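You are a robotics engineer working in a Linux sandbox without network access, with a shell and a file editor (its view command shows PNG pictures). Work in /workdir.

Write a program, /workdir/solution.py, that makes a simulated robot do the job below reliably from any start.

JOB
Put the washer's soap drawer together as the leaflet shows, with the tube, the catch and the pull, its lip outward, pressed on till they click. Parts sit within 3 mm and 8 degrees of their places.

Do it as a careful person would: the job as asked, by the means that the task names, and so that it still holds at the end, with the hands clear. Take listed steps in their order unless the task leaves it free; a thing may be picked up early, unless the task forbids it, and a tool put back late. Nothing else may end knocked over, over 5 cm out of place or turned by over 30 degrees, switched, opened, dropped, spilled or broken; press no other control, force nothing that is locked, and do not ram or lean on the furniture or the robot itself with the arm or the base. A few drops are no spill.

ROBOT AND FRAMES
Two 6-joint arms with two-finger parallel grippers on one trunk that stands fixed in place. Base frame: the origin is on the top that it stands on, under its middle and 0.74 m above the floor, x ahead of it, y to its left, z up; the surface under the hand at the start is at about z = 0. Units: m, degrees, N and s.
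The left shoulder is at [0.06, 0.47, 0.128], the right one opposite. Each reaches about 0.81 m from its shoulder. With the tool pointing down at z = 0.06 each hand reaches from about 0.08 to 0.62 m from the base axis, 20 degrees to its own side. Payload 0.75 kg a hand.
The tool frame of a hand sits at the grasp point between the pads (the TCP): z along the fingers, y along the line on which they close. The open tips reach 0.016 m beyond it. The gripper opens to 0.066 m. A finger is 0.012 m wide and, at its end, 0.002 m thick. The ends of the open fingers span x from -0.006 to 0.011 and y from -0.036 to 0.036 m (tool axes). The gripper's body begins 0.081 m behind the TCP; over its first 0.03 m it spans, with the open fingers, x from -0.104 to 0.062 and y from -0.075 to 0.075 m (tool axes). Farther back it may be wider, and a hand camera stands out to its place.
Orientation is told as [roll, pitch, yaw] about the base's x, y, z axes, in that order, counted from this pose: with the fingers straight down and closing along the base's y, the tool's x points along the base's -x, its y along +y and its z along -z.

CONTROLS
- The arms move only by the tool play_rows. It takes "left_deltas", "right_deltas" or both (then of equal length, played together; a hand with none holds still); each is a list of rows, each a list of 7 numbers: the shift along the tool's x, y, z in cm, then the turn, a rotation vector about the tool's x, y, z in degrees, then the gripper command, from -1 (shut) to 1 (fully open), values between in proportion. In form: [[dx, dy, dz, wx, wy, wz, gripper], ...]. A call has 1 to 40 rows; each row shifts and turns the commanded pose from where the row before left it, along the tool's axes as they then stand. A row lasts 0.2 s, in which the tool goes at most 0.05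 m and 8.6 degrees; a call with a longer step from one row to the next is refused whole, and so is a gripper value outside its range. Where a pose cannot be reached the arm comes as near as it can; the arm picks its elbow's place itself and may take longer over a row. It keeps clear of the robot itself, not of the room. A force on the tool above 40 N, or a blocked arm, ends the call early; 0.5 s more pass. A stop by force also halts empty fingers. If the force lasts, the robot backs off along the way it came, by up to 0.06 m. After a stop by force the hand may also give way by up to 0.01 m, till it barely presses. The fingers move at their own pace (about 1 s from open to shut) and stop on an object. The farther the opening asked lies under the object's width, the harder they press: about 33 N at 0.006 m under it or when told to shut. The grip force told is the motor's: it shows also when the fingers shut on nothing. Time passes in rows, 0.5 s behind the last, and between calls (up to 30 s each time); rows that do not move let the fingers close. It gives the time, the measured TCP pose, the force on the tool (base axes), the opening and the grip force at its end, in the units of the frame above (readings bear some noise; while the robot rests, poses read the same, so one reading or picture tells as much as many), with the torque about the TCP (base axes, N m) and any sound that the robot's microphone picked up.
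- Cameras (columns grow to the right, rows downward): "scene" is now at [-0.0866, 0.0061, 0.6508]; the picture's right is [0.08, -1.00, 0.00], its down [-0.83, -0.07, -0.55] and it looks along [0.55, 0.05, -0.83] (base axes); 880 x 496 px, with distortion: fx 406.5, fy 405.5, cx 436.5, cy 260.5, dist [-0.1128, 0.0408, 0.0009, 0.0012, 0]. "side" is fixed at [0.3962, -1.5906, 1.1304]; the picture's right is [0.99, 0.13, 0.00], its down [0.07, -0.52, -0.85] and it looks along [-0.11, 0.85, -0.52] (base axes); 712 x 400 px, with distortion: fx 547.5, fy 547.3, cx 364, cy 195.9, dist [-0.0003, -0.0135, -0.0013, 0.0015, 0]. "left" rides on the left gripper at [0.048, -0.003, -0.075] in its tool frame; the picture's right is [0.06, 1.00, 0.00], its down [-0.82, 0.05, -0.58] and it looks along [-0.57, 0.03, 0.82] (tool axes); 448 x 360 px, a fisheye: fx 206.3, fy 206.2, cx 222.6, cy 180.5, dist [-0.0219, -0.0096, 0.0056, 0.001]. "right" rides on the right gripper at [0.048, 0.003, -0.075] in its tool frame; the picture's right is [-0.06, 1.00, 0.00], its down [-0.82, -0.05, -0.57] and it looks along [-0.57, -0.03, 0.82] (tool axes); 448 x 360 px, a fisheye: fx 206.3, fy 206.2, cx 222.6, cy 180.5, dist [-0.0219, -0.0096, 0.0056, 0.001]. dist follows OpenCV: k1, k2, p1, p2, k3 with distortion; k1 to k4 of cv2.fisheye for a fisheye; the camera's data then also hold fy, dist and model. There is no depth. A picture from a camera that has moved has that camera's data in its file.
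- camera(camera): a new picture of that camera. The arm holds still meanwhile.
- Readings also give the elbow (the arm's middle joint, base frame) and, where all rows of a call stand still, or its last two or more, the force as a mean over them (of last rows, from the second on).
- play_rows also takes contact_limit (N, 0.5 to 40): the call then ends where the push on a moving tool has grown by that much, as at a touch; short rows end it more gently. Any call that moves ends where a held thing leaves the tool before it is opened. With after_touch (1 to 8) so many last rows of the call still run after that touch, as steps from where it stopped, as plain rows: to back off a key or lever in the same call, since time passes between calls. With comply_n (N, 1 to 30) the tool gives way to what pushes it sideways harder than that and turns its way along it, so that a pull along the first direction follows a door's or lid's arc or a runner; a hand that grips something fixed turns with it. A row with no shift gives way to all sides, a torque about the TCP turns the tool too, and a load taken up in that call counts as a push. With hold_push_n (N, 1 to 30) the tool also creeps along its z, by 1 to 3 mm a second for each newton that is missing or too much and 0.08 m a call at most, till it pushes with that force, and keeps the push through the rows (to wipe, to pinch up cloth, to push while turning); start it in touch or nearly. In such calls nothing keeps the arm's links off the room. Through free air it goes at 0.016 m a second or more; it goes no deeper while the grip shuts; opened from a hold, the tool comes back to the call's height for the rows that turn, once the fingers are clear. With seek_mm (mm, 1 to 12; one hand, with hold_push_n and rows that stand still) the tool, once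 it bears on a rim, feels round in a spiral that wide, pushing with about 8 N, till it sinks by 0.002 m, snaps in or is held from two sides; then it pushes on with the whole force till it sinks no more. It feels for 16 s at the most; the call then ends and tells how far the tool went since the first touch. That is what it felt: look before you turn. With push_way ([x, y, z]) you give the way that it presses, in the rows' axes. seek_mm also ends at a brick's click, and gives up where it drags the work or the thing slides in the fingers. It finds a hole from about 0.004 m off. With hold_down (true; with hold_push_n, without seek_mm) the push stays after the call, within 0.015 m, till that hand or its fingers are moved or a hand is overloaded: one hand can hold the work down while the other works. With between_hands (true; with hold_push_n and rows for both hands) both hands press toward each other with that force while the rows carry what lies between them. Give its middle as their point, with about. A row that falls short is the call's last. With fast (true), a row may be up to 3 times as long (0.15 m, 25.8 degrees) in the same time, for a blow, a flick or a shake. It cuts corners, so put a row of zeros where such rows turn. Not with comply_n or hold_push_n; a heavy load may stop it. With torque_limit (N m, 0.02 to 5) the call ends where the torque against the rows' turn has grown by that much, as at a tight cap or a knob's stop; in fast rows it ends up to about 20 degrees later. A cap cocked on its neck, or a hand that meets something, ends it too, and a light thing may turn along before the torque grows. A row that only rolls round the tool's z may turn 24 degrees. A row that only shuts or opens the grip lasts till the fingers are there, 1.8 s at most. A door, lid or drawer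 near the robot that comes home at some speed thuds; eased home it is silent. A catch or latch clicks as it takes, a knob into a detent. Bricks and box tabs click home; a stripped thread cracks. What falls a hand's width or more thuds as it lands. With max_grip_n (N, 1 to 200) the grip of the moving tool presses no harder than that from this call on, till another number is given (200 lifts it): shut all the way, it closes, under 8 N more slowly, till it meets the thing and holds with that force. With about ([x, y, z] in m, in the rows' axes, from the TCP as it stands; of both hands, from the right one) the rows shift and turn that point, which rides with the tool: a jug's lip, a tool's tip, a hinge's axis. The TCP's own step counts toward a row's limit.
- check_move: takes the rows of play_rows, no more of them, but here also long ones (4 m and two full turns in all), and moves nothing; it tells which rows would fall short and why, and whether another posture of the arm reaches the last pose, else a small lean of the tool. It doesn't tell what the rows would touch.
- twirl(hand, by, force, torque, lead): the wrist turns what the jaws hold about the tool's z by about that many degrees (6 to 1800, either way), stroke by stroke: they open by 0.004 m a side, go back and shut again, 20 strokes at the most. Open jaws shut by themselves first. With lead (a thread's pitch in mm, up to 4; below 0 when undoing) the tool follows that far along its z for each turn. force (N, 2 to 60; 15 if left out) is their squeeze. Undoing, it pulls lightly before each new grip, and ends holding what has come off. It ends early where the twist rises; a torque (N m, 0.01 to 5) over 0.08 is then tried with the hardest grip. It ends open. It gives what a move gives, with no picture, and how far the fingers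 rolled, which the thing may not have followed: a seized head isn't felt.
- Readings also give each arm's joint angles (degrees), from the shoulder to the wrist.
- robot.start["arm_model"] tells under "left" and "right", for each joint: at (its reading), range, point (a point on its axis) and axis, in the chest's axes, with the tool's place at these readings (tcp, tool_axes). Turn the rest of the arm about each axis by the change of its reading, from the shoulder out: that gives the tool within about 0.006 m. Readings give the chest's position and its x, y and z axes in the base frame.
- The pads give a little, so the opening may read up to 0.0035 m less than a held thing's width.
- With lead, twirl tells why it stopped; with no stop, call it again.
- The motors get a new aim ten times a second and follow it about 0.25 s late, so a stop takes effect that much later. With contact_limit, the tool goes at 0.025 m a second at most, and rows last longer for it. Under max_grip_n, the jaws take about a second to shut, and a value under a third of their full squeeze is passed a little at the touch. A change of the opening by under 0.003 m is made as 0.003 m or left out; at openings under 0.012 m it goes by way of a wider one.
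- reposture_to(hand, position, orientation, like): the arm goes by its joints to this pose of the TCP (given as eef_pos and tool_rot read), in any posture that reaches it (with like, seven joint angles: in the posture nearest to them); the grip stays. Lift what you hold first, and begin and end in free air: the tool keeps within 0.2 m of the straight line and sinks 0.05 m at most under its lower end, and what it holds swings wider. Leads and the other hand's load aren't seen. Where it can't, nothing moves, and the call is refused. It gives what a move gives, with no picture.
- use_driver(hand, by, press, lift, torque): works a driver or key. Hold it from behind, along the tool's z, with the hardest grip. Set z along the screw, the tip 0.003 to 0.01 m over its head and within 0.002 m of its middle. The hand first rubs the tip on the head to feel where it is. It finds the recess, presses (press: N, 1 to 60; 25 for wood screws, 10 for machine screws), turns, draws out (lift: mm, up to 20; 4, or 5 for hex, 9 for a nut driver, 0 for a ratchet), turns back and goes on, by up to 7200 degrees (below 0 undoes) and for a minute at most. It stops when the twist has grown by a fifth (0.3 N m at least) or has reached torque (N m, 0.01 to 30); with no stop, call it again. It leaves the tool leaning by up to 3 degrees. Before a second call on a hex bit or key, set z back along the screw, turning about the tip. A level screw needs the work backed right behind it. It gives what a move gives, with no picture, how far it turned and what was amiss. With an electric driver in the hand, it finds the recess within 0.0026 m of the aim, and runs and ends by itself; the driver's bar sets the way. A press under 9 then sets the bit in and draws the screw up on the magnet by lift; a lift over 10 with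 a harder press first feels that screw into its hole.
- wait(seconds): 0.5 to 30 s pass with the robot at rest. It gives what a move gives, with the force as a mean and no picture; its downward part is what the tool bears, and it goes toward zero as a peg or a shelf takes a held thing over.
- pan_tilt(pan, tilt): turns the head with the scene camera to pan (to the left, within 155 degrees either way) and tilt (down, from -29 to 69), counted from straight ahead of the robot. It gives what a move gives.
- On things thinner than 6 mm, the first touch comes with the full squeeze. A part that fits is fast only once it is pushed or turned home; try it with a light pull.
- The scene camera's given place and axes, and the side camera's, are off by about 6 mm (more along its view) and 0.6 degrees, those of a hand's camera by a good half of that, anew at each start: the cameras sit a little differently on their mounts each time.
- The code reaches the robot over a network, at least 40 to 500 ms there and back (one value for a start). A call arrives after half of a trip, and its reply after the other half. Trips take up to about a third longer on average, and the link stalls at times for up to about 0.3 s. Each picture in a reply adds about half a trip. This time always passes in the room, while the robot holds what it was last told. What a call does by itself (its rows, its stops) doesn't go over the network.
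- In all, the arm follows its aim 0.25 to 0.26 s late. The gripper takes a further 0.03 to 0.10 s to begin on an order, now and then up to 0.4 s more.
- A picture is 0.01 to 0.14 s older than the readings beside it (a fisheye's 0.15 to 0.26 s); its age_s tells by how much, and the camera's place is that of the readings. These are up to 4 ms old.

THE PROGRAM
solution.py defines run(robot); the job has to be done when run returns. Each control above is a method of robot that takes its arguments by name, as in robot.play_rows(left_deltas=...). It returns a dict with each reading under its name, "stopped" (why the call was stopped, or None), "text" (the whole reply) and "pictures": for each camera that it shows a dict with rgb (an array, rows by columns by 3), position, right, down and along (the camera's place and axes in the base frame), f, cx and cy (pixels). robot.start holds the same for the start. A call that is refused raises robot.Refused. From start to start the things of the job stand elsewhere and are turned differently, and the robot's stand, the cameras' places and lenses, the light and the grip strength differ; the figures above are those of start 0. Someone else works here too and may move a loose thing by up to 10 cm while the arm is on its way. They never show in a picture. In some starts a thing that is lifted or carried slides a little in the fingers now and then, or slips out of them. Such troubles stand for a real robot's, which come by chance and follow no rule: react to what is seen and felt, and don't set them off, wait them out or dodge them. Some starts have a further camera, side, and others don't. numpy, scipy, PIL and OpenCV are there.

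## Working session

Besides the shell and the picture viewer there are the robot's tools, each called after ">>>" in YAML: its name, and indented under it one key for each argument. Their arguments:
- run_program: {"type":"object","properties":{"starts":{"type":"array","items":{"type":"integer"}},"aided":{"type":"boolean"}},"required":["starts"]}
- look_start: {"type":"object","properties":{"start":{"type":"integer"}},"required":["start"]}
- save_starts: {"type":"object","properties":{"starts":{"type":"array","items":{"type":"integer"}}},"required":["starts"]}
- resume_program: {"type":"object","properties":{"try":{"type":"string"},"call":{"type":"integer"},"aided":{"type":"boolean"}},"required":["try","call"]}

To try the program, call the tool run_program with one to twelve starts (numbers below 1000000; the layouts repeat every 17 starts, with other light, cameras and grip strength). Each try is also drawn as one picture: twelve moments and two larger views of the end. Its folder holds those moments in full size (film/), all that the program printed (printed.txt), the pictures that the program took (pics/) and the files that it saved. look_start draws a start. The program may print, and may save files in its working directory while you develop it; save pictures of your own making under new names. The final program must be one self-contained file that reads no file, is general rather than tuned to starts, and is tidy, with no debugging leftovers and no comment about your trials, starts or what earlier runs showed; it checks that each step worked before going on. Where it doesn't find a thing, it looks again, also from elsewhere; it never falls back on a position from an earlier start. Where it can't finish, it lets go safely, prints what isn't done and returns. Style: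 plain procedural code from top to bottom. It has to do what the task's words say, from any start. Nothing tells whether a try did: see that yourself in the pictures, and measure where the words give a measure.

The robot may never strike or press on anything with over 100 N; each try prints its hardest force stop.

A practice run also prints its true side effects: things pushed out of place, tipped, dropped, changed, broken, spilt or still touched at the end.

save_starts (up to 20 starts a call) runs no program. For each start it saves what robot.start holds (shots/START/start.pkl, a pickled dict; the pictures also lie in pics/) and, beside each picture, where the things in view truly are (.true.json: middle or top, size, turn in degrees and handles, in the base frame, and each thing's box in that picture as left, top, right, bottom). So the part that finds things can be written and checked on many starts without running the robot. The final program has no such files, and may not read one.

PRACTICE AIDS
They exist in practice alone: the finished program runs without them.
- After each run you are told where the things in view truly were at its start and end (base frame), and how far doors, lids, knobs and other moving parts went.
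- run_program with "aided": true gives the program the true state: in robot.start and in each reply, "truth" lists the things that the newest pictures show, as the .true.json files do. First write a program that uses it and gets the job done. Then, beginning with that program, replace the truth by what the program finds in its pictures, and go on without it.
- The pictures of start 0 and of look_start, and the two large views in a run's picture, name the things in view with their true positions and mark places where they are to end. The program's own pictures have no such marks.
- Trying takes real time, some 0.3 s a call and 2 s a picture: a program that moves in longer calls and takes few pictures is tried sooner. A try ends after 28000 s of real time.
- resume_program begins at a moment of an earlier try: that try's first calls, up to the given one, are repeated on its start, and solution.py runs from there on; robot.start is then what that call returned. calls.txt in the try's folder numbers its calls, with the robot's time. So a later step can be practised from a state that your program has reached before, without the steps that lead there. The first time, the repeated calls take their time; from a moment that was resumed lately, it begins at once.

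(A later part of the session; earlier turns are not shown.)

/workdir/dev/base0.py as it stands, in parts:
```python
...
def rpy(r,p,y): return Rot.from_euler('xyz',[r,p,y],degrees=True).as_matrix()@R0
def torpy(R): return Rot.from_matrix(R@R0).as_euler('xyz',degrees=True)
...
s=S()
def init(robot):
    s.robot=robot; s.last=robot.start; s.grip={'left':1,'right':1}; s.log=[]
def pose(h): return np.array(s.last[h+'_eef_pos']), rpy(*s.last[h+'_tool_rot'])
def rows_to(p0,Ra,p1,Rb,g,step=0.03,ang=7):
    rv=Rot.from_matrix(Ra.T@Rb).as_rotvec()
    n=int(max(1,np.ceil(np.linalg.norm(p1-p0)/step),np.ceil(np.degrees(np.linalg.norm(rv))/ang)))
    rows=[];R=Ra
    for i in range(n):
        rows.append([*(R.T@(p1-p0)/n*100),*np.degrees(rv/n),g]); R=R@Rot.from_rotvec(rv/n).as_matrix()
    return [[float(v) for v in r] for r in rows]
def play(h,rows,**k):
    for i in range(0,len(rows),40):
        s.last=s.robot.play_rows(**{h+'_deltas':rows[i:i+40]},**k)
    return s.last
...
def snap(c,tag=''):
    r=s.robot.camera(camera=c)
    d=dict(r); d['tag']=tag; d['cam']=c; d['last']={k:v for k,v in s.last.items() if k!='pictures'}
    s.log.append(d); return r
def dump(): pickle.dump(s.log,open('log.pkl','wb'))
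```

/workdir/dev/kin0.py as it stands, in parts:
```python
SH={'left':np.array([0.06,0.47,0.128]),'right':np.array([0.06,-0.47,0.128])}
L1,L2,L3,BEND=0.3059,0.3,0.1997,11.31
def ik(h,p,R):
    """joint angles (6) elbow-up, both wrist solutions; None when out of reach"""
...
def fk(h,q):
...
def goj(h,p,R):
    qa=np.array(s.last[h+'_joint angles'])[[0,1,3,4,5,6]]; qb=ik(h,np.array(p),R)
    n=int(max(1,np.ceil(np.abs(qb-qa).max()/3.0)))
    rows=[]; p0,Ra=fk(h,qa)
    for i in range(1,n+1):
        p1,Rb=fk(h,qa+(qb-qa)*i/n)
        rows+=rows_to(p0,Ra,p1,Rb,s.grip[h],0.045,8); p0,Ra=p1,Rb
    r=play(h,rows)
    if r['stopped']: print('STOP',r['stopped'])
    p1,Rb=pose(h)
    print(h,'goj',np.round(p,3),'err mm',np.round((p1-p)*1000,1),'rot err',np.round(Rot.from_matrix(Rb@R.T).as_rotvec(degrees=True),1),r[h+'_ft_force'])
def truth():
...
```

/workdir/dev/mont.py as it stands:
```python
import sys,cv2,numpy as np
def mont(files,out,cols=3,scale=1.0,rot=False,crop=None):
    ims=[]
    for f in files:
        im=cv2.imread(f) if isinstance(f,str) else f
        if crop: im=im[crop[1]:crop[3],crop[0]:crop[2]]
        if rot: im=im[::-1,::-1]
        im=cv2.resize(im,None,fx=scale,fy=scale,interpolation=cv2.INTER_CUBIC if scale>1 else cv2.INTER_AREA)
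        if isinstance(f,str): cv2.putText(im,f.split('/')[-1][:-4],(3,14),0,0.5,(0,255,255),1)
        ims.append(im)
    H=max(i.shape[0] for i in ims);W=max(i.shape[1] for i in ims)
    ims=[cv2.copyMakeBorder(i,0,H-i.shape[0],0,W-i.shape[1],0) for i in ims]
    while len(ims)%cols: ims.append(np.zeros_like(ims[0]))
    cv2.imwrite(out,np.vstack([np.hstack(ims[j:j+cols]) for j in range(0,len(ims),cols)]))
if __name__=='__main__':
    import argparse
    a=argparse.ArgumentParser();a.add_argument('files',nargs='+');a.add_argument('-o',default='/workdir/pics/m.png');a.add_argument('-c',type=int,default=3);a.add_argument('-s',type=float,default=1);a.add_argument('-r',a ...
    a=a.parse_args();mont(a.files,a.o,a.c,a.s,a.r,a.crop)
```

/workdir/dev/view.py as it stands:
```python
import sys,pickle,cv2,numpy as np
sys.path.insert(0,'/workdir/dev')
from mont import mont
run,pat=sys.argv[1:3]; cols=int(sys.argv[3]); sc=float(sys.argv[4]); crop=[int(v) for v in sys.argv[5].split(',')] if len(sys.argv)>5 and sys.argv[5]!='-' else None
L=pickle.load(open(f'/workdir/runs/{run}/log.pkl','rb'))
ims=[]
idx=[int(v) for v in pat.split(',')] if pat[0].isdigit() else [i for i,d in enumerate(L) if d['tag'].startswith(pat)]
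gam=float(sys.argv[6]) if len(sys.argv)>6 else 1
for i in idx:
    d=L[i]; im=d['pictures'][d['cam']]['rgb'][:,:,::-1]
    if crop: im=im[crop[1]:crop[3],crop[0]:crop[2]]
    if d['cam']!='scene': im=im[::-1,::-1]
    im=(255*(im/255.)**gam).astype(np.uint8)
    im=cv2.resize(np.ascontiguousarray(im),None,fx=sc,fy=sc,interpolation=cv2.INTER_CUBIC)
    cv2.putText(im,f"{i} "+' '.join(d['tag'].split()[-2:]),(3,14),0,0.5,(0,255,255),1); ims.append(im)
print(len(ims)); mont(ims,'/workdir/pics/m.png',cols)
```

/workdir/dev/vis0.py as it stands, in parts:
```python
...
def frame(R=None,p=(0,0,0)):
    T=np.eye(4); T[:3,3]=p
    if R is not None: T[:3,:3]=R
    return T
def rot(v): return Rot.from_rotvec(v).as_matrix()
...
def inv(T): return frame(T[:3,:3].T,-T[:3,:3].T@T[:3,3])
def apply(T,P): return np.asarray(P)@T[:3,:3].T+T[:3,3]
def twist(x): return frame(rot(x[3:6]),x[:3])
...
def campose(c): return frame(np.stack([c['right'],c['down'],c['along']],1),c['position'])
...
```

View /workdir/pics/m.png

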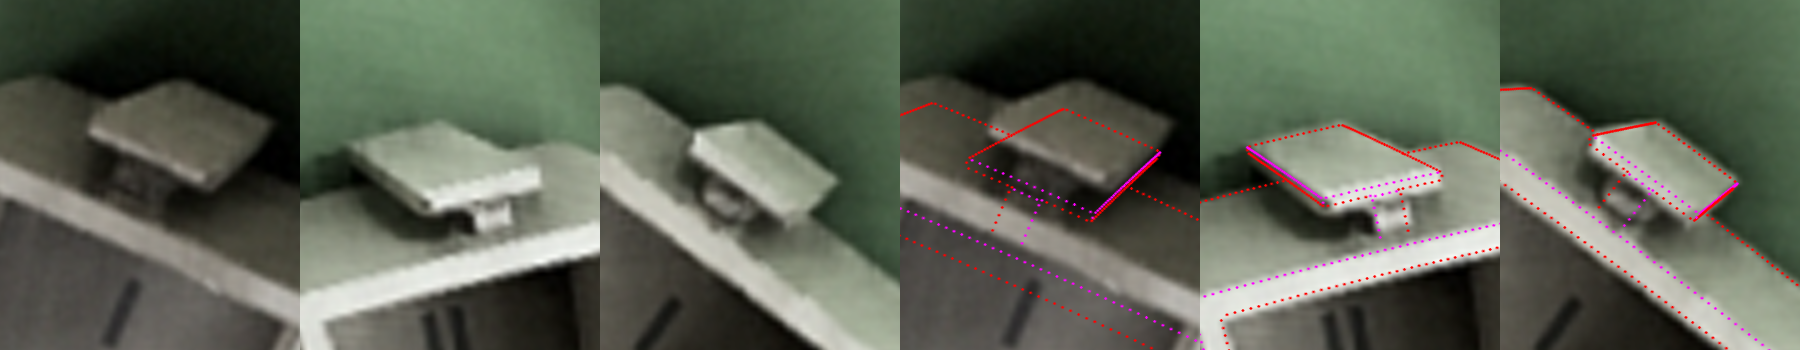

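```bash
cd /workdir; cat > dev/t.py <<'EOF'
exec(open('dev/base0.py').read()); exec(open('dev/kin0.py').read()); exec(open('dev/vis0.py').read())
from scipy.optimize import least_squares
OBS,P=pickle.load(open('dev/obs3.pkl','rb'))
def chain(h,q):
    m=1 if h=='right' else -1
    az,q2,q4,q5,q6,q7=np.radians(q*[m,1,1,m,1,m])
    Z=Rot.from_euler('z',az).as_matrix(); a=q2+np.radians(BEND); fe=np.pi/2-q2-q4
    F=Z@Rot.from_euler('y',-fe).as_matrix(); e=SH[h]+Z@np.array([L1*np.sin(a),0,L1*np.cos(a)]); w=e+L2*F[:,0]
    W=F@Rot.from_euler('yx',[q6,q5]).as_matrix()
    ax=np.array([Z[:,2],Z[:,1],Z[:,1],F[:,0],W[:,1],W[:,0]]); pt=np.array([SH[h],SH[h],e,w,w,w])
    return ax,pt
for run in ('004_start8','004_start10'):
  for h in ('right','left'):
    O=[o for o in OBS if o['run']==run and o['hand']==h and o['q']>0.55]
    for o in O:
        q=np.array(o['last'][h+'_joint angles'])[[0,1,3,4,5,6]]; o['ax'],o['pt']=chain(h,q); o['qq']=q
        R=rpy(*o['last'][h+'_tool_rot']); p=np.array(o['last'][h+'_eef_pos']); o['tcp']=p
        w=o['pt'][3];e=o['pt'][2]
        ms=[(0.8,(SH[h]+e)/2,2),(0.6,(e+w)/2,3),(0.8,w+0.09*R[:,2]-0.01*R[:,0],6)]
        o['tau']=np.array([sum(np.cross(x-o['pt'][j],[0,0,-9.8*m_])@o['ax'][j] for m_,x,n in ms if j<n) for j in range(6)])
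    def res(x,mode):
        r=[]
        for o in O:
            dq=x[:6].copy()
            if mode>=1: dq=dq+x[15:21]*o['tau']
            if mode>=2: dq=dq+x[21:27]*np.tanh(o['tau']/0.05)+x[27:33]*np.sin(np.radians(o['qq']))+x[33:39]*np.cos(np.radians(o['qq']))
            D=np.eye(4)
            for j in range(6): Rj=rot(o['ax'][j]*dq[j]); D=D@frame(Rj,o['pt'][j]-Rj@o['pt'][j])
            C=D@campose(o['c'])@twist(x[6:12]); B=o['B']@twist([x[12],x[13],0,0,0,x[14]])
            M=C@o['T']; dp=apply(M@inv(B),o['tcp'])-o['tcp']; dr=Rot.from_matrix(M[:3,:3]@B[:3,:3].T).as_rotvec(degrees=True)
            r.append(np.r_[dp*1000,dr*3])
        return np.array(r)
    print(run,h,len(O),'raw mean',res(np.zeros(39),0).mean(0)/[1,1,1,3,3,3],'sd',res(np.zeros(39),0).std(0)/[1,1,1,3,3,3])
    for mode in (0,1,2):
        sg=np.r_[[.03]*6,[.003]*3,[.01]*3,.001,.001,.01,[.02]*6,[.02]*18]
        f=least_squares(lambda x:np.r_[res(x,mode).ravel(),x/sg],np.zeros(39),loss='soft_l1',x_scale=sg); r=res(f.x,mode)
        print(' mode',mode,'mad',1.48*np.median(np.abs(r),0)/[1,1,1,3,3,3],'off',np.degrees(f.x[:6]).round(1),'cam',(f.x[6:9]*1000).round(1),np.degrees(f.x[9:12]).round(1),'k',np.degrees(f.x[15:21]).round(2))
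        if mode==2: print('     ',np.degrees(f.x[21:]).round(1))
EOF
time python3 dev/t.py
```

```text
004_start8 right 35 raw mean [ 3.184 -1.663  3.834 -1.707 -1.338 -0.205] sd [4.444 3.781 1.369 0.454 0.466 0.369]
 mode 0 mad [0.519 0.326 0.521 0.128 0.089 0.086] off [-0.3  0.   0.4  1.9 -1.4 -0.8] cam [2.6 2.6 3.9] [-0.2  0.4  0.1] k [0. 0. 0. 0. 0. 0.]
 mode 1 mad [0.5   0.214 0.458 0.108 0.091 0.077] off [-0.3 -0.2  1.   1.9 -1.5 -0.8] cam [2.6 2.8 3.5] [-0.2  0.4  0.1] k [-0.    0.03 -0.17 -0.37 -0.49 -0.  ]
 mode 2 mad [0.337 0.317 0.372 0.093 0.101 0.073] off [-0.5 -0.3  0.4  1.7 -0.9 -0.8] cam [2.6 1.7 5.1] [-0.2  0.4  0.1] k [ 0.    0.01  0.   -0.13  0.02 -0.  ]
      [ 0.  -0.1  0.2 -0.  -0.  -0.1  0.4  0.3  0.2  0.1 -0.4 -0.  -0.5 -0.3 -0.2  0.3 -0.2 -0. ]
004_start8 left 24 raw mean [ 9.222  6.642 -0.958  4.254 -3.049 -6.265] sd [2.323 2.098 2.286 0.451 0.461 0.659]
 mode 0 mad [0.456 0.223 0.308 0.181 0.142 0.073] off [ 0.8  0.  -0.3 -4.3 -2.5 -3.8] cam [-1.3 -1.6 -1.1] [-0.   0.3  0. ] k [0. 0. 0. 0. 0. 0.]
 mode 1 mad [0.392 0.288 0.262 0.173 0.127 0.079] off [ 0.8 -0.3  0.5 -4.3 -2.5 -3.8] cam [-1.3 -1.8 -0.7] [-0.   0.3  0. ] k [ 0.    0.04 -0.2   0.21 -0.1   0.  ]
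 mode 2 mad [0.357 0.314 0.256 0.208 0.142 0.102] off [ 0.4  0.3  0.8 -3.6 -1.9 -3.9] cam [-1.3 -2.7  0.6] [-0.   0.3 -0. ] k [-0.   -0.16 -0.13  0.09  0.05  0.  ]
      [ 0.   0.1  0.3 -0.   0.   0.  -0.1  0.5 -0.4  0.2 -0.8 -0.   0.7 -0.3  0.2 -0.7 -0.2 -0. ]
004_start10 right 36 raw mean [-2.05   2.547  1.603  1.695  0.282  1.682] sd [1.15  1.299 0.658 0.252 0.355 0.216]
 mode 0 mad [0.277 0.29  0.269 0.05  0.106 0.052] off [ 0.1  0.4 -0.4 -1.1  1.4  1.9] cam [-1.2  0.9  0.7] [0.  0.  0.3] k [0. 0. 0. 0. 0. 0.]
 mode 1 mad [0.256 0.284 0.262 0.06  0.091 0.053] off [ 0.1  0.6  0.2 -1.1  1.3  1.9] cam [-1.3  1.2  0.1] [0.1 0.  0.3] k [-0.   -0.01 -0.2  -0.52 -0.18  0.  ]
 mode 2 mad [0.208 0.256 0.149 0.071 0.077 0.054] off [ 0.   0.4 -0.3 -0.8  1.3  1.9] cam [-1.3  1.1  0.4] [0.  0.  0.3] k [ 0.    0.05 -0.11 -0.09 -0.15  0.  ]
      [-0.   0.2 -0.1 -0.   0.   0.1  0.1 -0.1  0.2  0.3  0.3 -0.  -0.1 -0.2 -0.4 -0.3 -0.3  0. ]
004_start10 left 19 raw mean [-2.217 -1.169  1.374 -3.256  3.94   1.229] sd [3.753 3.929 1.838 0.462 0.431 0.717]
 mode 0 mad [0.31  0.436 0.498 0.075 0.159 0.123] off [-1.4  0.9 -0.4  5.   0.8 -0.8] cam [-2.8 -2.  -6.4] [0.  0.3 0.2] k [0. 0. 0. 0. 0. 0.]
 mode 1 mad [0.312 0.42  0.484 0.078 0.129 0.096] off [-1.4  1.1 -0.1  5.   0.8 -0.8] cam [-2.8 -1.7 -7. ] [0.  0.3 0.2] k [-0.   -0.02 -0.1  -0.56 -0.1   0.  ]
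 mode 2 mad [0.31  0.296 0.34  0.081 0.177 0.113] off [-0.9 -0.2 -0.5  4.3  0.7 -0.8] cam [-2.8 -1.8 -6.8] [0.  0.3 0.2] k [ 0.    0.19 -0.1  -0.1   0.06 -0.  ]
      [ 0.  -0.1 -0.2 -0.  -0.  -0.  -0.5 -0.1  0.4 -0.2  0.3 -0.  -0.2  0.1 -0.4  0.8 -0.1 -0. ]
real	0m33.163s
user	0m34.249s
sys	0m0.128s
```

```bash
cd /workdir; ls -l --time-style=full-iso runs/004_start*/{solution.py,log.pkl} | cut -c30-; cat > dev/e3.py <<'EOF'
def run(robot):
    init(robot); out=[]; t0=time.time()
    cmd={h:pose(h) for h in SH}
    def mv(h,q,tag,per=3.0,**k):
        p0,Ra=cmd[h]; qa=ik(h,p0,Ra); n=int(max(1,np.ceil(np.abs(q-qa).max()/per))); rows=[]
        for i in range(1,n+1):
            p1,Rb=fk(h,qa+(q-qa)*i/n); rows+=rows_to(p0,Ra,p1,Rb,s.grip[h],0.045,8); p0,Ra=p1,Rb
        cmd[h]=(p0,Ra); r=play(h,rows,**k)
        out.append(dict(h=h,tag=tag,cmd=q.copy(),q=ik(h,*pose(h)),F=r[h+'_ft_force'],Tq=r[h+'_torque'],ja=r[h+'_joint angles'],clock=r['clock'],stop=r['stopped']))
    for h,m in (('left',1),('right',-1)): mv(h,ik(h,np.array([0.25,0.38*m,0.2]),rpy(0,0,0)),'park')
    for h,m in (('left',1),('right',-1)):
        for g in (1,0.5,0,-0.5,-0.8,-1):
            play(h,[[0,0,0,0,0,0,g]]); s.last=robot.wait(seconds=0.5); snap(h,f'fing {g}')
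        play(h,[[0,0,0,0,0,0,1]])
    for h,m in (('right',-1),('left',1)):
        for P in ([0.27,0.0,0.12],[0.25,0.25*m,0.12]):
            q0=ik(h,np.array(P),rpy(0,0,-m*50)); mv(h,q0,'to')
            for a in (2,-2,2,1.5,1,0.5,0,-0.25,-0.5,-0.75,-1,-1.25,-1.5,0,1.5,0): mv(h,q0+a*np.array([1,-1,1,2,2,2]),f'all {a}')
            for i in range(2): mv(h,q0,'hold')
            s.last=robot.wait(seconds=5); mv(h,q0,'hold5')
            for z in (0.16,0.12,0.11,0.10,0.09,0.10,0.12): mv(h,ik(h,np.array([*P[:2],z]),rpy(0,0,-m*50)),f'z {z}')
        mv(h,ik(h,np.array([0.25,0.38*m,0.2]),rpy(0,0,0)),'park')
    pickle.dump(out,open('id.pkl','wb')); dump(); print(time.time()-t0)
EOF
cat dev/base0.py dev/kin0.py dev/e3.py > solution.py
```

```text
1873 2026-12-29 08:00:40.006210994 +0000 runs/004_start10/log.pkl
5708 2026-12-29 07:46:08.856224386 +0000 runs/004_start10/solution.py
4586 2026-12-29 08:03:46.042202640 +0000 runs/004_start8/log.pkl
5708 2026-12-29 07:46:08.691022141 +0000 runs/004_start8/solution.py
```

>>> run_program:
  starts: [8,6]

```text
start 8: the program ran to its end; ended at 202 s after 154 calls; force stops 0; side effects: none; picture: runs/005_start8/film.png
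truly, at the start (base frame, m): soap drawer body middle [0.259, -0.006, 0.022], turned 67.0 degrees; siphon cap middle [0.139, -0.176, 0.022], turned 83.0 degrees; softener cover middle [0.176, -0.283, 0.012], turned -160.0 degrees; liquid gate middle [0.25, 0.177, 0.033], turned -70.0 degrees; soak divider middle [0.3, 0.196, 0.033], turned -70.0 degrees; bleach cup middle [0.074, -0.143, 0.027], turned -37.0 degrees; drawer front middle [0.175, 0.257, 0.032], turned -100.0 degrees; siphon tube middle [0.255, -0.222, 0.008], turned 140.0 degrees; release catch middle [0.374, -0.168, 0.008], turned 72.0 degrees; drawer pull middle [0.033, 0.128, 0.007], turned 41.0 degrees; divider holder middle [0.275, 0.186, 0.011], turned -70.0 degrees; soap drawer leaflet middle [0.531, 0.088, 0.133], turned -98.0 degrees
truly, at the end (base frame, m): soap drawer body middle [0.259, -0.006, 0.022], turned 67.0 degrees; siphon cap middle [0.139, -0.176, 0.022], turned 83.0 degrees; softener cover middle [0.176, -0.283, 0.012], turned -160.0 degrees; liquid gate middle [0.25, 0.177, 0.033], turned -70.0 degrees; soak divider middle [0.3, 0.196, 0.033], turned -70.0 degrees; bleach cup middle [0.074, -0.143, 0.027], turned -37.0 degrees; drawer front middle [0.175, 0.257, 0.032], turned -100.0 degrees; siphon tube middle [0.255, -0.222, 0.008], turned 140.0 degrees; release catch middle [0.374, -0.168, 0.008], turned 72.0 degrees; drawer pull middle [0.033, 0.128, 0.007], turned 41.0 degrees; divider holder middle [0.275, 0.186, 0.011], turned -70.0 degrees; soap drawer leaflet middle [0.531, 0.088, 0.133], turned -98.0 degrees
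129.58351278305054

start 6: the program ran to its end; ended at 179 s after 154 calls; force stops 0; side effects: none; picture: runs/005_start6/film.png
truly, at the start (base frame, m): soap drawer body middle [0.28, 0.027, 0.022], turned -8.0 degrees; siphon cap middle [0.379, -0.219, 0.022], turned -172.0 degrees; softener cover middle [0.163, -0.236, 0.012], turned 179.0 degrees; liquid gate middle [0.341, 0.239, 0.033], turned -96.0 degrees; soak divider middle [0.394, 0.233, 0.033], turned -96.0 degrees; bleach cup middle [0.413, -0.305, 0.027], turned 14.0 degrees; drawer front middle [0.115, 0.171, 0.032], turned -115.0 degrees; siphon tube middle [0.278, -0.104, 0.008], turned 165.0 degrees; release catch middle [0.433, -0.122, 0.008], turned -89.0 degrees; drawer pull middle [0.236, 0.369, 0.007], turned 141.0 degrees; divider holder middle [0.367, 0.236, 0.011], turned -96.0 degrees; soap drawer leaflet middle [0.571, 0.154, 0.133], turned -102.0 degrees
truly, at the end (base frame, m): soap drawer body middle [0.28, 0.027, 0.022], turned -8.0 degrees; siphon cap middle [0.379, -0.219, 0.022], turned -172.0 degrees; softener cover middle [0.163, -0.236, 0.012], turned 179.0 degrees; liquid gate middle [0.341, 0.239, 0.033], turned -96.0 degrees; soak divider middle [0.394, 0.233, 0.033], turned -96.0 degrees; bleach cup middle [0.413, -0.305, 0.027], turned 14.0 degrees; drawer front middle [0.115, 0.171, 0.032], turned -115.0 degrees; siphon tube middle [0.278, -0.104, 0.008], turned 165.0 degrees; release catch middle [0.433, -0.122, 0.008], turned -89.0 degrees; drawer pull middle [0.236, 0.369, 0.007], turned 141.0 degrees; divider holder middle [0.367, 0.236, 0.011], turned -96.0 degrees; soap drawer leaflet middle [0.571, 0.154, 0.133], turned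 -102.0 degrees
119.51382684707642
```

```bash
cd /workdir; cat > dev/t.py <<'EOF'
import pickle,numpy as np
np.set_printoptions(precision=2,suppress=True,linewidth=200,floatmode='fixed',sign=' ')
O=pickle.load(open('runs/005_start8/id.pkl','rb'))
for o in O[2:54]: print(o['h'][0],o['tag'].ljust(10),'lag',o['cmd']-o['q'],'F',o['F'],o['clock'])
for r in ('8','6'):
  O=pickle.load(open(f'runs/005_start{r}/id.pkl','rb'))
  for t in ('all 2','all -2'):
    for o in O:
      if o['tag']==t: print(r,o['h'][0],t.ljust(7),o['cmd']-o['q'])
EOF
python3 dev/t.py; python3 dev/view.py 005_start8 0,2,4,5 4 1 - 0.45
```

```text
r to         lag [ 0.04  0.23 -0.53  0.04  0.08 -0.47] F [-2.0, -3.6, -0.3] 49.6
r all 2      lag [-0.13 -1.74  1.14  0.68 -0.16  0.07] F [2.3, 5.0, 0.7] 50.7
r all -2     lag [-0.06  0.03  0.06  0.14 -0.04 -0.18] F [-2.7, -5.0, -1.6] 52.3
r all 2      lag [-0.04 -1.00  0.03  0.89  0.45  0.29] F [2.2, 4.1, 0.7] 53.6
r all 1.5    lag [-0.14 -0.48 -0.48  0.07 -0.22 -0.12] F [-0.8, -1.2, -0.4] 54.5
r all 1      lag [-0.34  0.12 -0.85  0.36  0.00 -0.34] F [-0.9, -2.3, -1.5] 55.5
r all 0.5    lag [-0.10  0.35 -0.37 -0.02 -0.23 -0.23] F [-2.1, -3.7, -0.6] 56.4
r all 0      lag [-0.19  0.27 -0.21  0.20 -0.43 -0.50] F [-2.0, -3.8, -1.3] 57.4
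r all -0.25  lag [-0.16  0.22 -0.20  0.22 -0.20 -0.28] F [-1.7, -3.8, -0.4] 58.3
r all -0.5   lag [-0.24  0.40 -0.45  0.13 -0.22 -0.15] F [-2.2, -4.2, -0.7] 59.3
r all -0.75  lag [-0.37  0.31 -0.29  0.23  0.30 -0.61] F [0.4, 0.9, 1.1] 60.2
r all -1     lag [-0.41  0.23 -0.13  0.39 -0.44 -0.48] F [-1.6, -4.3, -1.4] 61.1
r all -1.25  lag [-0.19  0.26 -0.20  0.13 -0.20 -0.16] F [-1.0, -3.2, -0.5] 62.2
r all -1.5   lag [-0.27  0.19 -0.10  0.11 -0.43 -0.47] F [-2.3, -3.8, -0.9] 63.1
r all 0      lag [-0.01 -1.21  0.52  0.51 -0.07  0.25] F [2.8, 2.9, -0.5] 64.3
r all 1.5    lag [ 0.10 -1.11  0.28  0.48  0.45  0.33] F [2.3, 4.2, 0.5] 65.5
r all 0      lag [-0.31  0.38 -0.48  0.36 -0.11 -0.44] F [-1.6, -3.2, 0.0] 66.6
r hold       lag [-0.30  0.39 -0.50  0.39 -0.00 -0.33] F [-1.7, -4.6, -0.2] 67.6
r hold       lag [-0.29  0.36 -0.44  0.39 -0.03 -0.33] F [-0.9, -3.1, -1.5] 68.5
r hold5      lag [-0.30  0.30 -0.31  0.41 -0.01 -0.33] F [-1.5, -2.7, -0.3] 75.2
r z 0.16     lag [-0.26 -0.01 -0.27  0.42 -0.05 -0.24] F [-2.1, -3.0, -1.5] 76.5
r z 0.12     lag [-0.26  0.14  0.76  0.39 -0.29 -0.19] F [0.0, 0.2, 1.2] 78.0
r z 0.11     lag [-0.25  0.22  0.90  0.42 -0.41 -0.19] F [0.6, 0.4, 1.1] 78.9
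r z 0.1      lag [-0.27  0.17  1.11  0.42 -0.56 -0.23] F [0.3, -0.1, 1.4] 79.8
r z 0.09     lag [-0.28  0.25  0.69  0.42 -0.22 -0.15] F [0.2, 0.0, 1.7] 80.8
r z 0.1      lag [-0.25 -0.16 -0.50  0.37  0.14 -0.11] F [-1.9, -2.5, -1.1] 81.7
r z 0.12     lag [-0.21 -0.71 -0.24  0.36  0.01 -0.14] F [-0.9, -1.3, -1.2] 82.8
r to         lag [-0.32 -0.08  0.04  0.21  0.34 -0.20] F [2.3, 0.9, 0.3] 87.6
r all 2      lag [ 0.07 -0.10  0.12  0.35  0.48  0.25] F [1.7, 1.2, 0.1] 88.7
r all -2     lag [ 0.03  0.65 -0.65 -0.50  0.23  0.16] F [-1.2, -2.1, -1.2] 90.1
r all 2      lag [ 0.02  0.00  0.02  0.25  0.69  0.24] F [1.5, 1.4, 0.6] 91.5
r all 1.5    lag [-0.30  0.52 -0.48 -0.17  0.01 -0.35] F [-0.3, -0.6, -1.0] 92.4
r all 1      lag [-0.22  0.70 -0.67 -0.10  0.13 -0.08] F [-1.9, -1.2, -0.1] 93.3
r all 0.5    lag [-0.17  0.49 -0.56 -0.09  0.38 -0.27] F [-0.9, -0.6, -0.7] 94.3
r all 0      lag [-0.12  0.32 -0.42 -0.33  0.19  0.00] F [-0.9, -0.1, -0.3] 95.2
r all -0.25  lag [-0.26  0.54 -0.56 -0.19  0.32 -0.13] F [-1.3, -1.0, 0.3] 96.2
r all -0.5   lag [-0.13  0.35 -0.44 -0.28  0.11  0.08] F [-1.1, -0.8, 0.0] 97.1
r all -0.75  lag [-0.24  0.51 -0.61 -0.17  0.36 -0.03] F [-1.9, -0.7, -0.6] 98.1
r all -1     lag [-0.11  0.42 -0.45 -0.38  0.12  0.12] F [-2.1, -1.3, -0.7] 99.0
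r all -1.25  lag [-0.25  0.62 -0.64 -0.18  0.37 -0.09] F [-1.9, -0.9, -0.5] 100.1
r all -1.5   lag [-0.20  0.59 -0.53 -0.41  0.03 -0.01] F [-1.8, -1.4, 0.4] 101.1
r all 0      lag [ 0.24 -0.13  0.22  0.21  0.22  0.46] F [1.7, 1.6, -0.7] 102.2
r all 1.5    lag [ 0.14 -0.00 -0.00  0.22  0.50  0.48] F [2.3, 2.1, 0.4] 103.4
r all 0      lag [-0.07  0.81 -0.90 -0.54  0.29 -0.17] F [-1.8, -1.8, -1.0] 104.5
r hold       lag [-0.10  0.82 -0.89 -0.44  0.37 -0.23] F [-1.6, -1.2, 0.3] 105.4
r hold       lag [-0.09  0.80 -0.85 -0.44  0.35 -0.23] F [-1.7, -1.4, -0.4] 106.4
r hold5      lag [-0.01  0.79 -0.67 -0.44  0.28 -0.14] F [-1.0, -0.2, -0.3] 113.1
r z 0.16     lag [ 0.04 -0.13 -0.70 -0.41  0.43 -0.16] F [-0.4, -0.1, -1.0] 114.5
r z 0.12     lag [-0.01  0.65  0.36 -0.23 -0.02  0.08] F [-0.2, -0.2, 1.5] 115.8
r z 0.11     lag [-0.01  0.67  0.31 -0.24  0.02  0.09] F [0.4, 0.4, 1.3] 116.8
r z 0.1      lag [-0.01  0.75  0.21 -0.24  0.04  0.20] F [0.5, 0.2, 0.8] 117.7
r z 0.09     lag [-0.04  0.73  0.13 -0.25  0.14  0.18] F [-0.1, 0.4, 1.9] 118.7
8 r all 2   [-0.13 -1.74  1.14  0.68 -0.16  0.07]
8 r all 2   [-0.04 -1.00  0.03  0.89  0.45  0.29]
8 r all 2   [ 0.07 -0.10  0.12  0.35  0.48  0.25]
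8 r all 2   [ 0.02  0.00  0.02  0.25  0.69  0.24]
8 l all 2   [ 0.22 -1.80  1.25  0.49 -0.45  0.11]
8 l all 2   [ 0.41 -1.56  0.92  0.69  0.08  0.52]
8 l all 2   [ 0.41 -0.44  0.27  0.04  0.78  0.51]
8 l all 2   [ 0.47 -0.32  0.20  0.04  0.52  0.55]
8 r all -2  [-0.06  0.03  0.06  0.14 -0.04 -0.18]
8 r all -2  [ 0.03  0.65 -0.65 -0.50  0.23  0.16]
8 l all -2  [-0.08  0.06  0.50  0.14 -1.04 -0.34]
8 l all -2  [-0.19  0.51 -0.70 -0.53 -0.00 -0.23]
6 r all 2   [ 0.21 -1.42  1.27  0.61 -0.26  0.29]
6 r all 2   [ 0.21 -1.47  1.15  0.83 -0.06  0.21]
6 r all 2   [ 0.19 -0.22  0.36  0.24  0.47  0.10]
6 r all 2   [ 0.36 -0.64  0.70  0.37  0.54  0.43]
6 l all 2   [-0.16 -0.86  0.22  0.65  0.10  0.05]
6 l all 2   [ 0.05 -1.23  0.42  0.63  0.18  0.27]
6 l all 2   [ 0.07 -0.19  0.34  0.36  0.45  0.34]
6 l all 2   [ 0.30 -0.18  0.20  0.15  0.59  0.45]
6 r all -2  [-0.05 -0.39  0.99 -0.02 -1.36 -0.36]
6 r all -2  [-0.26  0.47 -0.56 -0.39 -0.30 -0.54]
6 l all -2  [-0.22  0.73 -0.81  0.27 -0.45 -0.74]
6 l all -2  [-0.20  0.38 -0.36 -0.33 -0.09 -0.33]
4
```

View /workdir/pics/m.png

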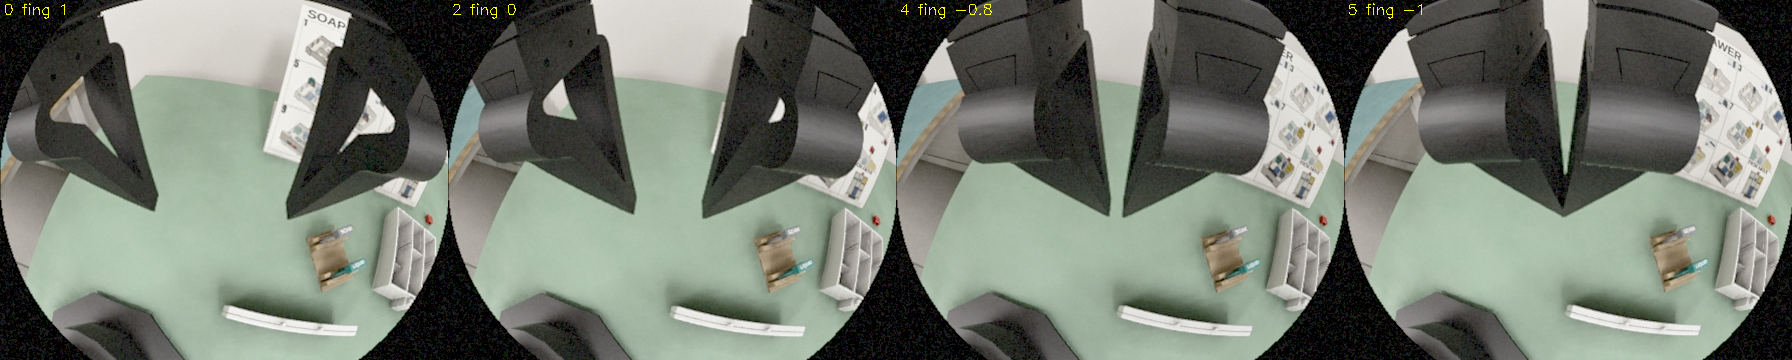

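```bash
cd /workdir; cat >> dev/kin0.py <<'EOF'
def chain(h,q):
    m=1 if h=='right' else -1
    az,q2,q4,q5,q6,q7=np.radians(q*[m,1,1,m,1,m])
    Z=Rot.from_euler('z',az).as_matrix(); a=q2+np.radians(BEND); fe=np.pi/2-q2-q4
    F=Z@Rot.from_euler('y',-fe).as_matrix(); e=SH[h]+Z@np.array([L1*np.sin(a),0,L1*np.cos(a)]); w=e+L2*F[:,0]
    W=F@Rot.from_euler('yx',[q6,q5]).as_matrix()
    return np.array([m*Z[:,2],Z[:,1],Z[:,1],m*F[:,0],W[:,1],m*W[:,0]]),np.array([SH[h],SH[h],e,w,w,w])
def torques(h,q,F,Tq):
    ax,pt=chain(h,q); p,R=fk(h,q)
    return np.cross(ax,p-pt)@F+ax@Tq
EOF
cat > dev/t.py <<'EOF'
exec(open('dev/base0.py').read()); exec(open('dev/kin0.py').read())
np.set_printoptions(precision=2,suppress=True,linewidth=200,floatmode='fixed',sign=' ')
for r in ('8','6'):
  O=pickle.load(open(f'runs/005_start{r}/id.pkl','rb'))
  for h in SH:
   for half in (0,1):
    o=[x for x in O[2:] if x['h']==h][half*27:half*27+27]
    lag=np.array([x['cmd']-x['q'] for x in o]); tau=np.array([torques(h,x['q'],x['F'],x['Tq']) for x in o])
    fit=[np.polyfit(tau[:,j],lag[:,j],1) for j in range(6)]
    print(r,h[0],'deg/Nm',np.array([f[0] for f in fit]),'off',np.array([f[1] for f in fit]),'res',np.array([np.median(np.abs(np.polyval(fit[j],tau[:,j])-lag[:,j])) for j in range(6)]))
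EOF
python3 dev/t.py
cat > dev/e4.py <<'EOF'
def run(robot):
    init(robot); out=[]; t0=time.time()
    cmd={h:pose(h) for h in SH}
    def mv(h,qs,tag,per=3.0,**k):
        rows=[]; p0,Ra=cmd[h]
        for q in np.atleast_2d(qs):
            qa=ik(h,p0,Ra); n=int(max(1,np.ceil(np.abs(q-qa).max()/per)))
            for i in range(1,n+1):
                p1,Rb=fk(h,qa+(q-qa)*i/n); rows+=rows_to(p0,Ra,p1,Rb,s.grip[h],0.045,8); p0,Ra=p1,Rb
        cmd[h]=(p0,Ra); r=play(h,rows,**k)
        out.append(dict(h=h,tag=tag,cmd=q.copy(),q=ik(h,*pose(h)),p=pose(h)[0],F=r[h+'_ft_force'],Tq=r[h+'_torque'],ja=r[h+'_joint angles'],clock=r['clock'],stop=r['stopped'],text=r['text']))
    for h,m in (('left',1),('right',-1)): mv(h,ik(h,np.array([0.25,0.38*m,0.2]),rpy(0,0,0)),'park')
    h='right'; q0=ik(h,np.array([0.25,-0.05,0.09]),rpy(0,0,50)); mv(h,q0,'to'); q=q0.copy()
    for j in (0,1,2,3,4):
        for sg in (1,-1):
            q[j]+=sg*0.6; mv(h,q,f'j{j} big')
            for i in range(12): q[j]+=sg*(0.07 if j>1 else 0.04); mv(h,q,f'j{j} {sg}')
        q[j]=q0[j]; mv(h,q,'back')
    for j in (0,3,4):
        for A in (0.3,0.4,0.5,0.6,0.7,0.8,0.9,1.0):
            q=q0.copy(); d=np.zeros(6); d[j]=A
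            mv(h,[q+d,q],f'p{j} {A}')
        for A in (0.3,0.4,0.5,0.6,0.7,0.8,0.9,1.0):
            q=q0.copy(); d=np.zeros(6); d[j]=-A
            mv(h,[q+d,q],f'p{j} {-A}')
    s.grip[h]=-1
    P=np.array([0.36,-0.36,0.05]); R=rpy(0,0,20); mv(h,ik(h,P+[0,0,.05],R),'over'); mv(h,ik(h,P,R),'over')
    for lim in (2,5):
        mv(h,[ik(h,P-[0,0,0.01*i],R) for i in range(1,7)],f'touch {lim}',contact_limit=lim)
        q=ik(h,*cmd[h]); mv(h,q,'still'); mv(h,[q,q,q],'still')
        mv(h,ik(h,P+[0,0,0.0],R),'up')
        cmd[h]=pose(h); mv(h,ik(h,P,R),'re')
    mv(h,[ik(h,P-[0,0,0.01*i],R) for i in range(1,7)],f'touch 3',contact_limit=3)
    q=ik(h,*cmd[h])
    for F in (5,15,30):
        mv(h,[q]*5,f'push {F}',hold_push_n=F); mv(h,[q]*3,'still')
    mv(h,ik(h,P,R),'up')
    pickle.dump(out,open('id.pkl','wb')); print(time.time()-t0)
EOF
cat dev/base0.py dev/kin0.py dev/e4.py > solution.py
```

```text
8 l deg/Nm [-0.17  0.26 -0.32 -0.38 -0.20 -6.58] off [-0.10 -0.30  0.31  0.28 -0.14 -0.14] res [ 0.06  0.34  0.30  0.07  0.24  0.16]
8 l deg/Nm [-0.69  0.22 -0.45 -0.52 -0.40 -5.80] off [-0.17  0.24 -0.14 -0.13  0.20 -0.07] res [ 0.09  0.36  0.14  0.12  0.08  0.14]
8 r deg/Nm [-0.10  0.26 -0.40 -1.10 -0.14 -4.97] off [-0.21 -0.10  0.15  0.36 -0.06 -0.09] res [ 0.08  0.38  0.27  0.09  0.17  0.11]
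8 r deg/Nm [-0.22 -0.29 -0.54 -1.36 -0.18 -3.55] off [-0.08  0.42 -0.26 -0.12  0.29  0.12] res [ 0.08  0.29  0.14  0.12  0.13  0.14]
6 l deg/Nm [-0.16  0.35 -0.34 -1.11 -0.21 -5.95] off [-0.18 -0.16  0.18  0.32 -0.20 -0.17] res [ 0.14  0.26  0.19  0.14  0.19  0.07]
6 l deg/Nm [ 0.08 -0.30 -0.58 -0.75 -0.39 -6.44] off [-0.19  0.40 -0.16 -0.04  0.15 -0.01] res [ 0.12  0.28  0.18  0.13  0.14  0.23]
6 r deg/Nm [ 0.06  0.28 -0.35 -0.08 -0.19 -4.01] off [-0.10 -0.60  0.95  0.24 -0.56 -0.13] res [ 0.10  0.34  0.30  0.07  0.14  0.20]
6 r deg/Nm [-0.72  0.10 -0.55 -0.56 -0.24 -5.23] off [-0.20  0.13  0.05  0.01  0.08 -0.14] res [ 0.16  0.30  0.12  0.08  0.20  0.13]
```

>>> run_program:
  starts: [8]

```text
start 8: the program ran to its end; ended at 231 s after 206 calls; force stops 1, the hardest at 44 N; side effects: none; picture: runs/006_start8/film.png
truly, at the start (base frame, m): soap drawer body middle [0.259, -0.006, 0.022], turned 67.0 degrees; siphon cap middle [0.139, -0.176, 0.022], turned 83.0 degrees; softener cover middle [0.176, -0.283, 0.012], turned -160.0 degrees; liquid gate middle [0.25, 0.177, 0.033], turned -70.0 degrees; soak divider middle [0.3, 0.196, 0.033], turned -70.0 degrees; bleach cup middle [0.074, -0.143, 0.027], turned -37.0 degrees; drawer front middle [0.175, 0.257, 0.032], turned -100.0 degrees; siphon tube middle [0.255, -0.222, 0.008], turned 140.0 degrees; release catch middle [0.374, -0.168, 0.008], turned 72.0 degrees; drawer pull middle [0.033, 0.128, 0.007], turned 41.0 degrees; divider holder middle [0.275, 0.186, 0.011], turned -70.0 degrees; soap drawer leaflet middle [0.531, 0.088, 0.133], turned -98.0 degrees
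truly, at the end (base frame, m): soap drawer body middle [0.259, -0.006, 0.022], turned 67.0 degrees; siphon cap middle [0.139, -0.176, 0.022], turned 83.0 degrees; softener cover middle [0.176, -0.283, 0.012], turned -160.0 degrees; liquid gate middle [0.25, 0.177, 0.033], turned -70.0 degrees; soak divider middle [0.3, 0.196, 0.033], turned -70.0 degrees; bleach cup middle [0.074, -0.143, 0.027], turned -37.0 degrees; drawer front middle [0.175, 0.257, 0.032], turned -100.0 degrees; siphon tube middle [0.255, -0.222, 0.008], turned 140.0 degrees; release catch middle [0.374, -0.168, 0.008], turned 72.0 degrees; drawer pull middle [0.033, 0.128, 0.007], turned 41.0 degrees; divider holder middle [0.275, 0.186, 0.011], turned -70.0 degrees; soap drawer leaflet middle [0.531, 0.088, 0.133], turned -98.0 degrees
188.80515456199646
```

```bash
cd /workdir; cat > dev/t.py <<'EOF'
exec(open('dev/base0.py').read()); exec(open('dev/kin0.py').read())
np.set_printoptions(precision=2,suppress=True,linewidth=220,floatmode='fixed',sign=' ')
O=pickle.load(open('runs/006_start8/id.pkl','rb')); h='right'
def dq(a,b,j):
    ax,pt=chain(h,a['q']); J=np.radians(np.cross(ax[j],a['p']-pt[j])); d=b['p']-a['p']
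    return d@J/np.linalg.norm(J)*1000
for j in range(5):
    for sg in (1,-1):
        I=[i for i,o in enumerate(O) if o['tag']==f'j{j} {sg}']
        print(j,sg,'mm',np.array([dq(O[i-1],O[i],j) for i in I]).round(1).tolist(),'lag',np.array([(O[i]['cmd']-O[i]['q'])[j] for i in I])[[0,3,6,9,11]],'|d|',np.mean([np.linalg.norm(O[i]['p']-O[i-1]['p']) for i in I]).round(5))
for j in (0,3,4):
    I=[i for i,o in enumerate(O) if o['tag'].startswith(f'p{j}')]
    print('pulse',j,np.array([dq(O[i-1],O[i],j) for i in I]).round(1).tolist())
k=[i for i,o in enumerate(O) if o['tag']=='over'][0]
for o in O[k:]: print(o['tag'].ljust(8),(o['p']*1000).round(1).tolist(),(fk(h,o['cmd'])[0]*1000).round(1).tolist(),o['F'],'tau',torques(h,o['q'],o['F'],o['Tq'])[:5],round(o['clock'],1),o['stop'], torpy(fk(h,o['q'])[1]).round(1).tolist())
print([l for l in O[-7]['text'].split('\n') if not l.startswith(('left_','right_','chest','head'))])
EOF
python3 dev/t.py
```

```text
0 1 mm [0.1, 0.4, 0.3, 0.0, 1.3, 0.1, 0.4, 0.1, 0.0, 1.5, 0.0, 0.1] lag [ 0.26  0.29  0.23  0.15  0.18] |d| 0.00047
0 -1 mm [-0.2, -0.4, -0.5, -0.9, -0.1, -0.9, -0.1, -0.0, -0.3, -0.1, -0.1, -0.9] lag [-0.41 -0.32 -0.30 -0.36 -0.32] |d| 0.00043
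1 1 mm [3.4, -0.0, -0.0, 0.1, -0.0, 0.1, 0.5, -0.0, 0.1, 1.7, 0.7, -0.0] lag [ 0.42  0.51  0.46  0.41  0.37] |d| 0.00068
1 -1 mm [-0.1, -0.1, -0.1, -0.1, -0.2, -0.1, -0.6, -0.0, -0.2, -0.1, -0.1, -0.2] lag [-0.30 -0.45 -0.53 -0.56 -0.67] |d| 0.0003
2 1 mm [1.1, 0.9, -0.1, 0.1, -0.1, 1.2, 0.1, 0.1, 0.6, 1.2, 0.1, 0.5] lag [ 0.21  0.26  0.33  0.15  0.27] |d| 0.00059
2 -1 mm [-0.4, 0.3, -0.2, 0.1, -0.7, -0.2, -1.5, -1.5, -0.1, 0.2, -0.1, -1.1] lag [-0.09 -0.23 -0.02 -0.17 -0.10] |d| 0.00067
3 1 mm [-0.1, 0.0, 0.0, 1.2, 0.1, 0.0, 0.0, 1.4, 0.1, -0.0, 0.0, -0.0] lag [ 0.66  0.45  0.66  0.48  0.62] |d| 0.00051
3 -1 mm [-1.7, 0.0, 0.0, -0.1, 0.0, 0.0, -1.3, -0.2, 0.0, -0.1, -0.0, 0.0] lag [ 0.45  0.24  0.47  0.28  0.14] |d| 0.00032
4 1 mm [3.0, -0.0, -0.1, 0.0, -0.0, 0.0, 0.0, -0.0, 0.0, 0.1, 1.6, 0.0] lag [-0.39 -0.23 -0.04  0.31 -0.10] |d| 0.00049
4 -1 mm [-0.2, -0.3, 0.0, -0.1, -0.9, -0.1, -0.0, 0.0, -0.1, -0.9, 0.0, -0.0] lag [-0.23 -0.33 -0.37 -0.26 -0.41] |d| 0.00025
pulse 0 [0.0, 0.1, -0.0, 1.5, 0.0, -0.1, 0.0, 0.7, -2.4, -0.0, -1.2, -0.4, -0.1, 0.4, 0.4, 0.3]
pulse 3 [0.3, 0.2, 0.1, 0.1, -0.4, 1.0, -0.2, -0.1, -0.1, -1.2, -0.1, 0.5, -0.2, 0.1, 0.0, 0.6]
pulse 4 [-0.0, 0.1, 0.0, 0.5, 0.5, -1.4, 1.5, 0.5, -2.1, 0.0, 0.0, 0.1, -0.4, 0.2, -0.2, -0.2]
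over     [361.7, -357.5, 97.0] [360.0, -360.0, 100.0] [2.6, 1.4, 0.3] tau [ 0.10 -0.13 -0.99  0.11 -0.53] 200.0 None [0.7, 0.3, 20.3]
over     [361.1, -358.0, 53.7] [360.0, -360.0, 50.0] [0.0, 0.1, 1.4] tau [ 0.01 -0.40 -0.31  0.04  0.04] 201.5 None [0.6, -0.8, 20.2]
touch 2  [362.1, -357.6, 16.0] [360.0, -360.0, -10.0] [-0.5, 0.0, 0.7] tau [ 0.07 -0.19  0.01  0.04  0.07] 204.2 stopped in row 5 (right hand): the force on the tool changed by as much as was asked; the commanded pose now lies on the row's line, as far along as the tool got [0.5, -0.4, 20.1]
still    [362.0, -357.6, 16.0] [360.0, -360.0, -10.0] [1.8, -0.3, 0.3] tau [-0.28 -0.30 -0.73 -0.14 -0.35] 205.1 None [0.5, -0.4, 20.1]
still    [361.9, -357.7, 15.9] [360.0, -360.0, -10.0] [1.5, 0.6, 0.7] tau [ 0.06 -0.43 -0.83 -0.03 -0.35] 206.5 None [0.5, -0.4, 20.1]
up       [356.6, -359.4, 70.3] [360.0, -360.0, 50.0] [-0.5, 0.4, -2.4] tau [ 0.13  0.77  0.72  0.10  0.05] 208.0 None [0.9, 0.7, 20.2]
re       [366.9, -358.9, 61.1] [360.0, -360.0, 50.0] [0.1, -0.6, 1.7] tau [-0.18 -0.48 -0.33 -0.10  0.08] 209.1 None [0.0, -1.5, 19.8]
touch 5  [365.6, -358.6, 16.2] [360.0, -360.0, -10.0] [-2.0, -0.5, 0.5] tau [ 0.07  0.03  0.67  0.04  0.37] 212.1 stopped in row 6 (right hand): the force on the tool changed by as much as was asked; the commanded pose now lies on the row's line, as far along as the tool got [-0.1, -1.2, 19.9]
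still    [365.5, -358.6, 16.2] [360.0, -360.0, -10.0] [0.3, -0.3, -0.2] tau [-0.12  0.02 -0.06 -0.05 -0.06] 213.1 None [-0.1, -1.2, 19.9]
still    [365.4, -358.6, 16.2] [360.0, -360.0, -10.0] [1.1, -0.9, 0.1] tau [-0.39 -0.09 -0.29 -0.19 -0.12] 214.4 None [-0.2, -1.2, 19.9]
up       [360.6, -359.7, 69.7] [360.0, -360.0, 50.0] [0.0, -0.4, -1.4] tau [-0.07  0.44  0.39 -0.09  0.01] 215.9 None [-0.2, -0.1, 19.9]
re       [364.6, -357.0, 58.7] [360.0, -360.0, 50.0] [-0.3, -0.5, 0.5] tau [-0.13 -0.09  0.08 -0.09  0.12] 217.1 None [0.1, -1.4, 20.0]
touch 3  [364.9, -357.1, 16.2] [360.0, -360.0, -10.0] [-1.0, 0.8, 0.4] tau [ 0.36 -0.06  0.17  0.17  0.13] 220.0 stopped in row 6 (right hand): the force on the tool changed by as much as was asked; the commanded pose now lies on the row's line, as far along as the tool got [0.1, -0.9, 20.0]
push 5   [365.2, -357.0, 16.1] [360.0, -360.0, -10.0] [-1.9, -0.1, 10.1] tau [ 0.15 -2.92 -1.39  0.09  0.49] 221.8 None [0.1, -1.1, 20.0]
still    [365.2, -357.0, 16.1] [360.0, -360.0, -10.0] [-0.9, -0.8, 7.9] tau [-0.18 -2.30 -1.19  0.01  0.34] 223.1 None [0.1, -1.1, 20.0]
push 15  [365.2, -357.0, 16.1] [360.0, -360.0, -10.0] [-5.0, -0.8, 15.7] tau [ 0.29 -4.24 -1.24  0.17  1.24] 224.8 None [0.1, -1.2, 20.0]
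still    [365.2, -357.0, 16.1] [360.0, -360.0, -10.0] [-6.0, -1.8, 15.1] tau [ 0.10 -3.92 -0.61  0.09  1.48] 226.2 None [0.1, -1.2, 20.0]
push 30  [365.0, -356.4, 16.2] [360.0, -360.0, -10.0] [-0.4, 1.1, 0.0] tau [ 0.38 -0.02 -0.02  0.18 -0.02] 227.6 stopped in row 4 (right hand): the force on the tool passed its limit at 44 N (the readings are from after the stop); the commanded pose is now the measured one [0.1, -1.4, 20.1]
still    [365.0, -356.5, 16.2] [360.0, -360.0, -10.0] [-0.4, 0.5, 0.1] tau [ 0.16 -0.02  0.05  0.10  0.03] 228.9 None [0.1, -1.4, 20.1]
up       [361.1, -357.8, 69.1] [360.0, -360.0, 50.0] [-0.2, -0.5, -1.0] tau [-0.14  0.32  0.37 -0.04  0.05] 230.5 None [0.1, -0.3, 20.1]
['clock: 221.8', "right joints allow a turn about the tool's z of: [170.0, -170.0]"]
```

```bash
cd /workdir; cat > dev/e5.py <<'EOF'
def run(robot):
    init(robot)
    goj('left',np.array([0.25,0.38,0.2]),rpy(0,0,0)); goj('right',np.array([0.25,-0.38,0.2]),rpy(0,0,0))
    for h in ('left','right'):
        for g in (1,0.3,-0.3,-0.75):
            play(h,[[0,0,0,0,0,0,g]]); s.last=robot.wait(seconds=0.5); snap(h,f'fing {g}')
        play(h,[[0,0,0,0,0,0,1]])
    if robot.start['right_eef_pos'][1]<-0.131 and robot.start['right_eef_pos'][1]>-0.133:
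        goj('left',np.array([0.25,0.045,0.17]),rpy(0,-50,-90))
        for y in (90,135,180,45,0,-45,-90):
            goj('right',np.array([0.25,-0.10,0.13]),rpy(0,0,y)); s.last=robot.wait(seconds=0.5); snap('left',f'other {y}')
        snap('side','side'); snap('scene','scene')
    dump()
EOF
cat dev/base0.py dev/kin0.py dev/e5.py | sed 's/^    print(h,/    0 and print(h,/' > solution.py
```

```text
(no output)
```

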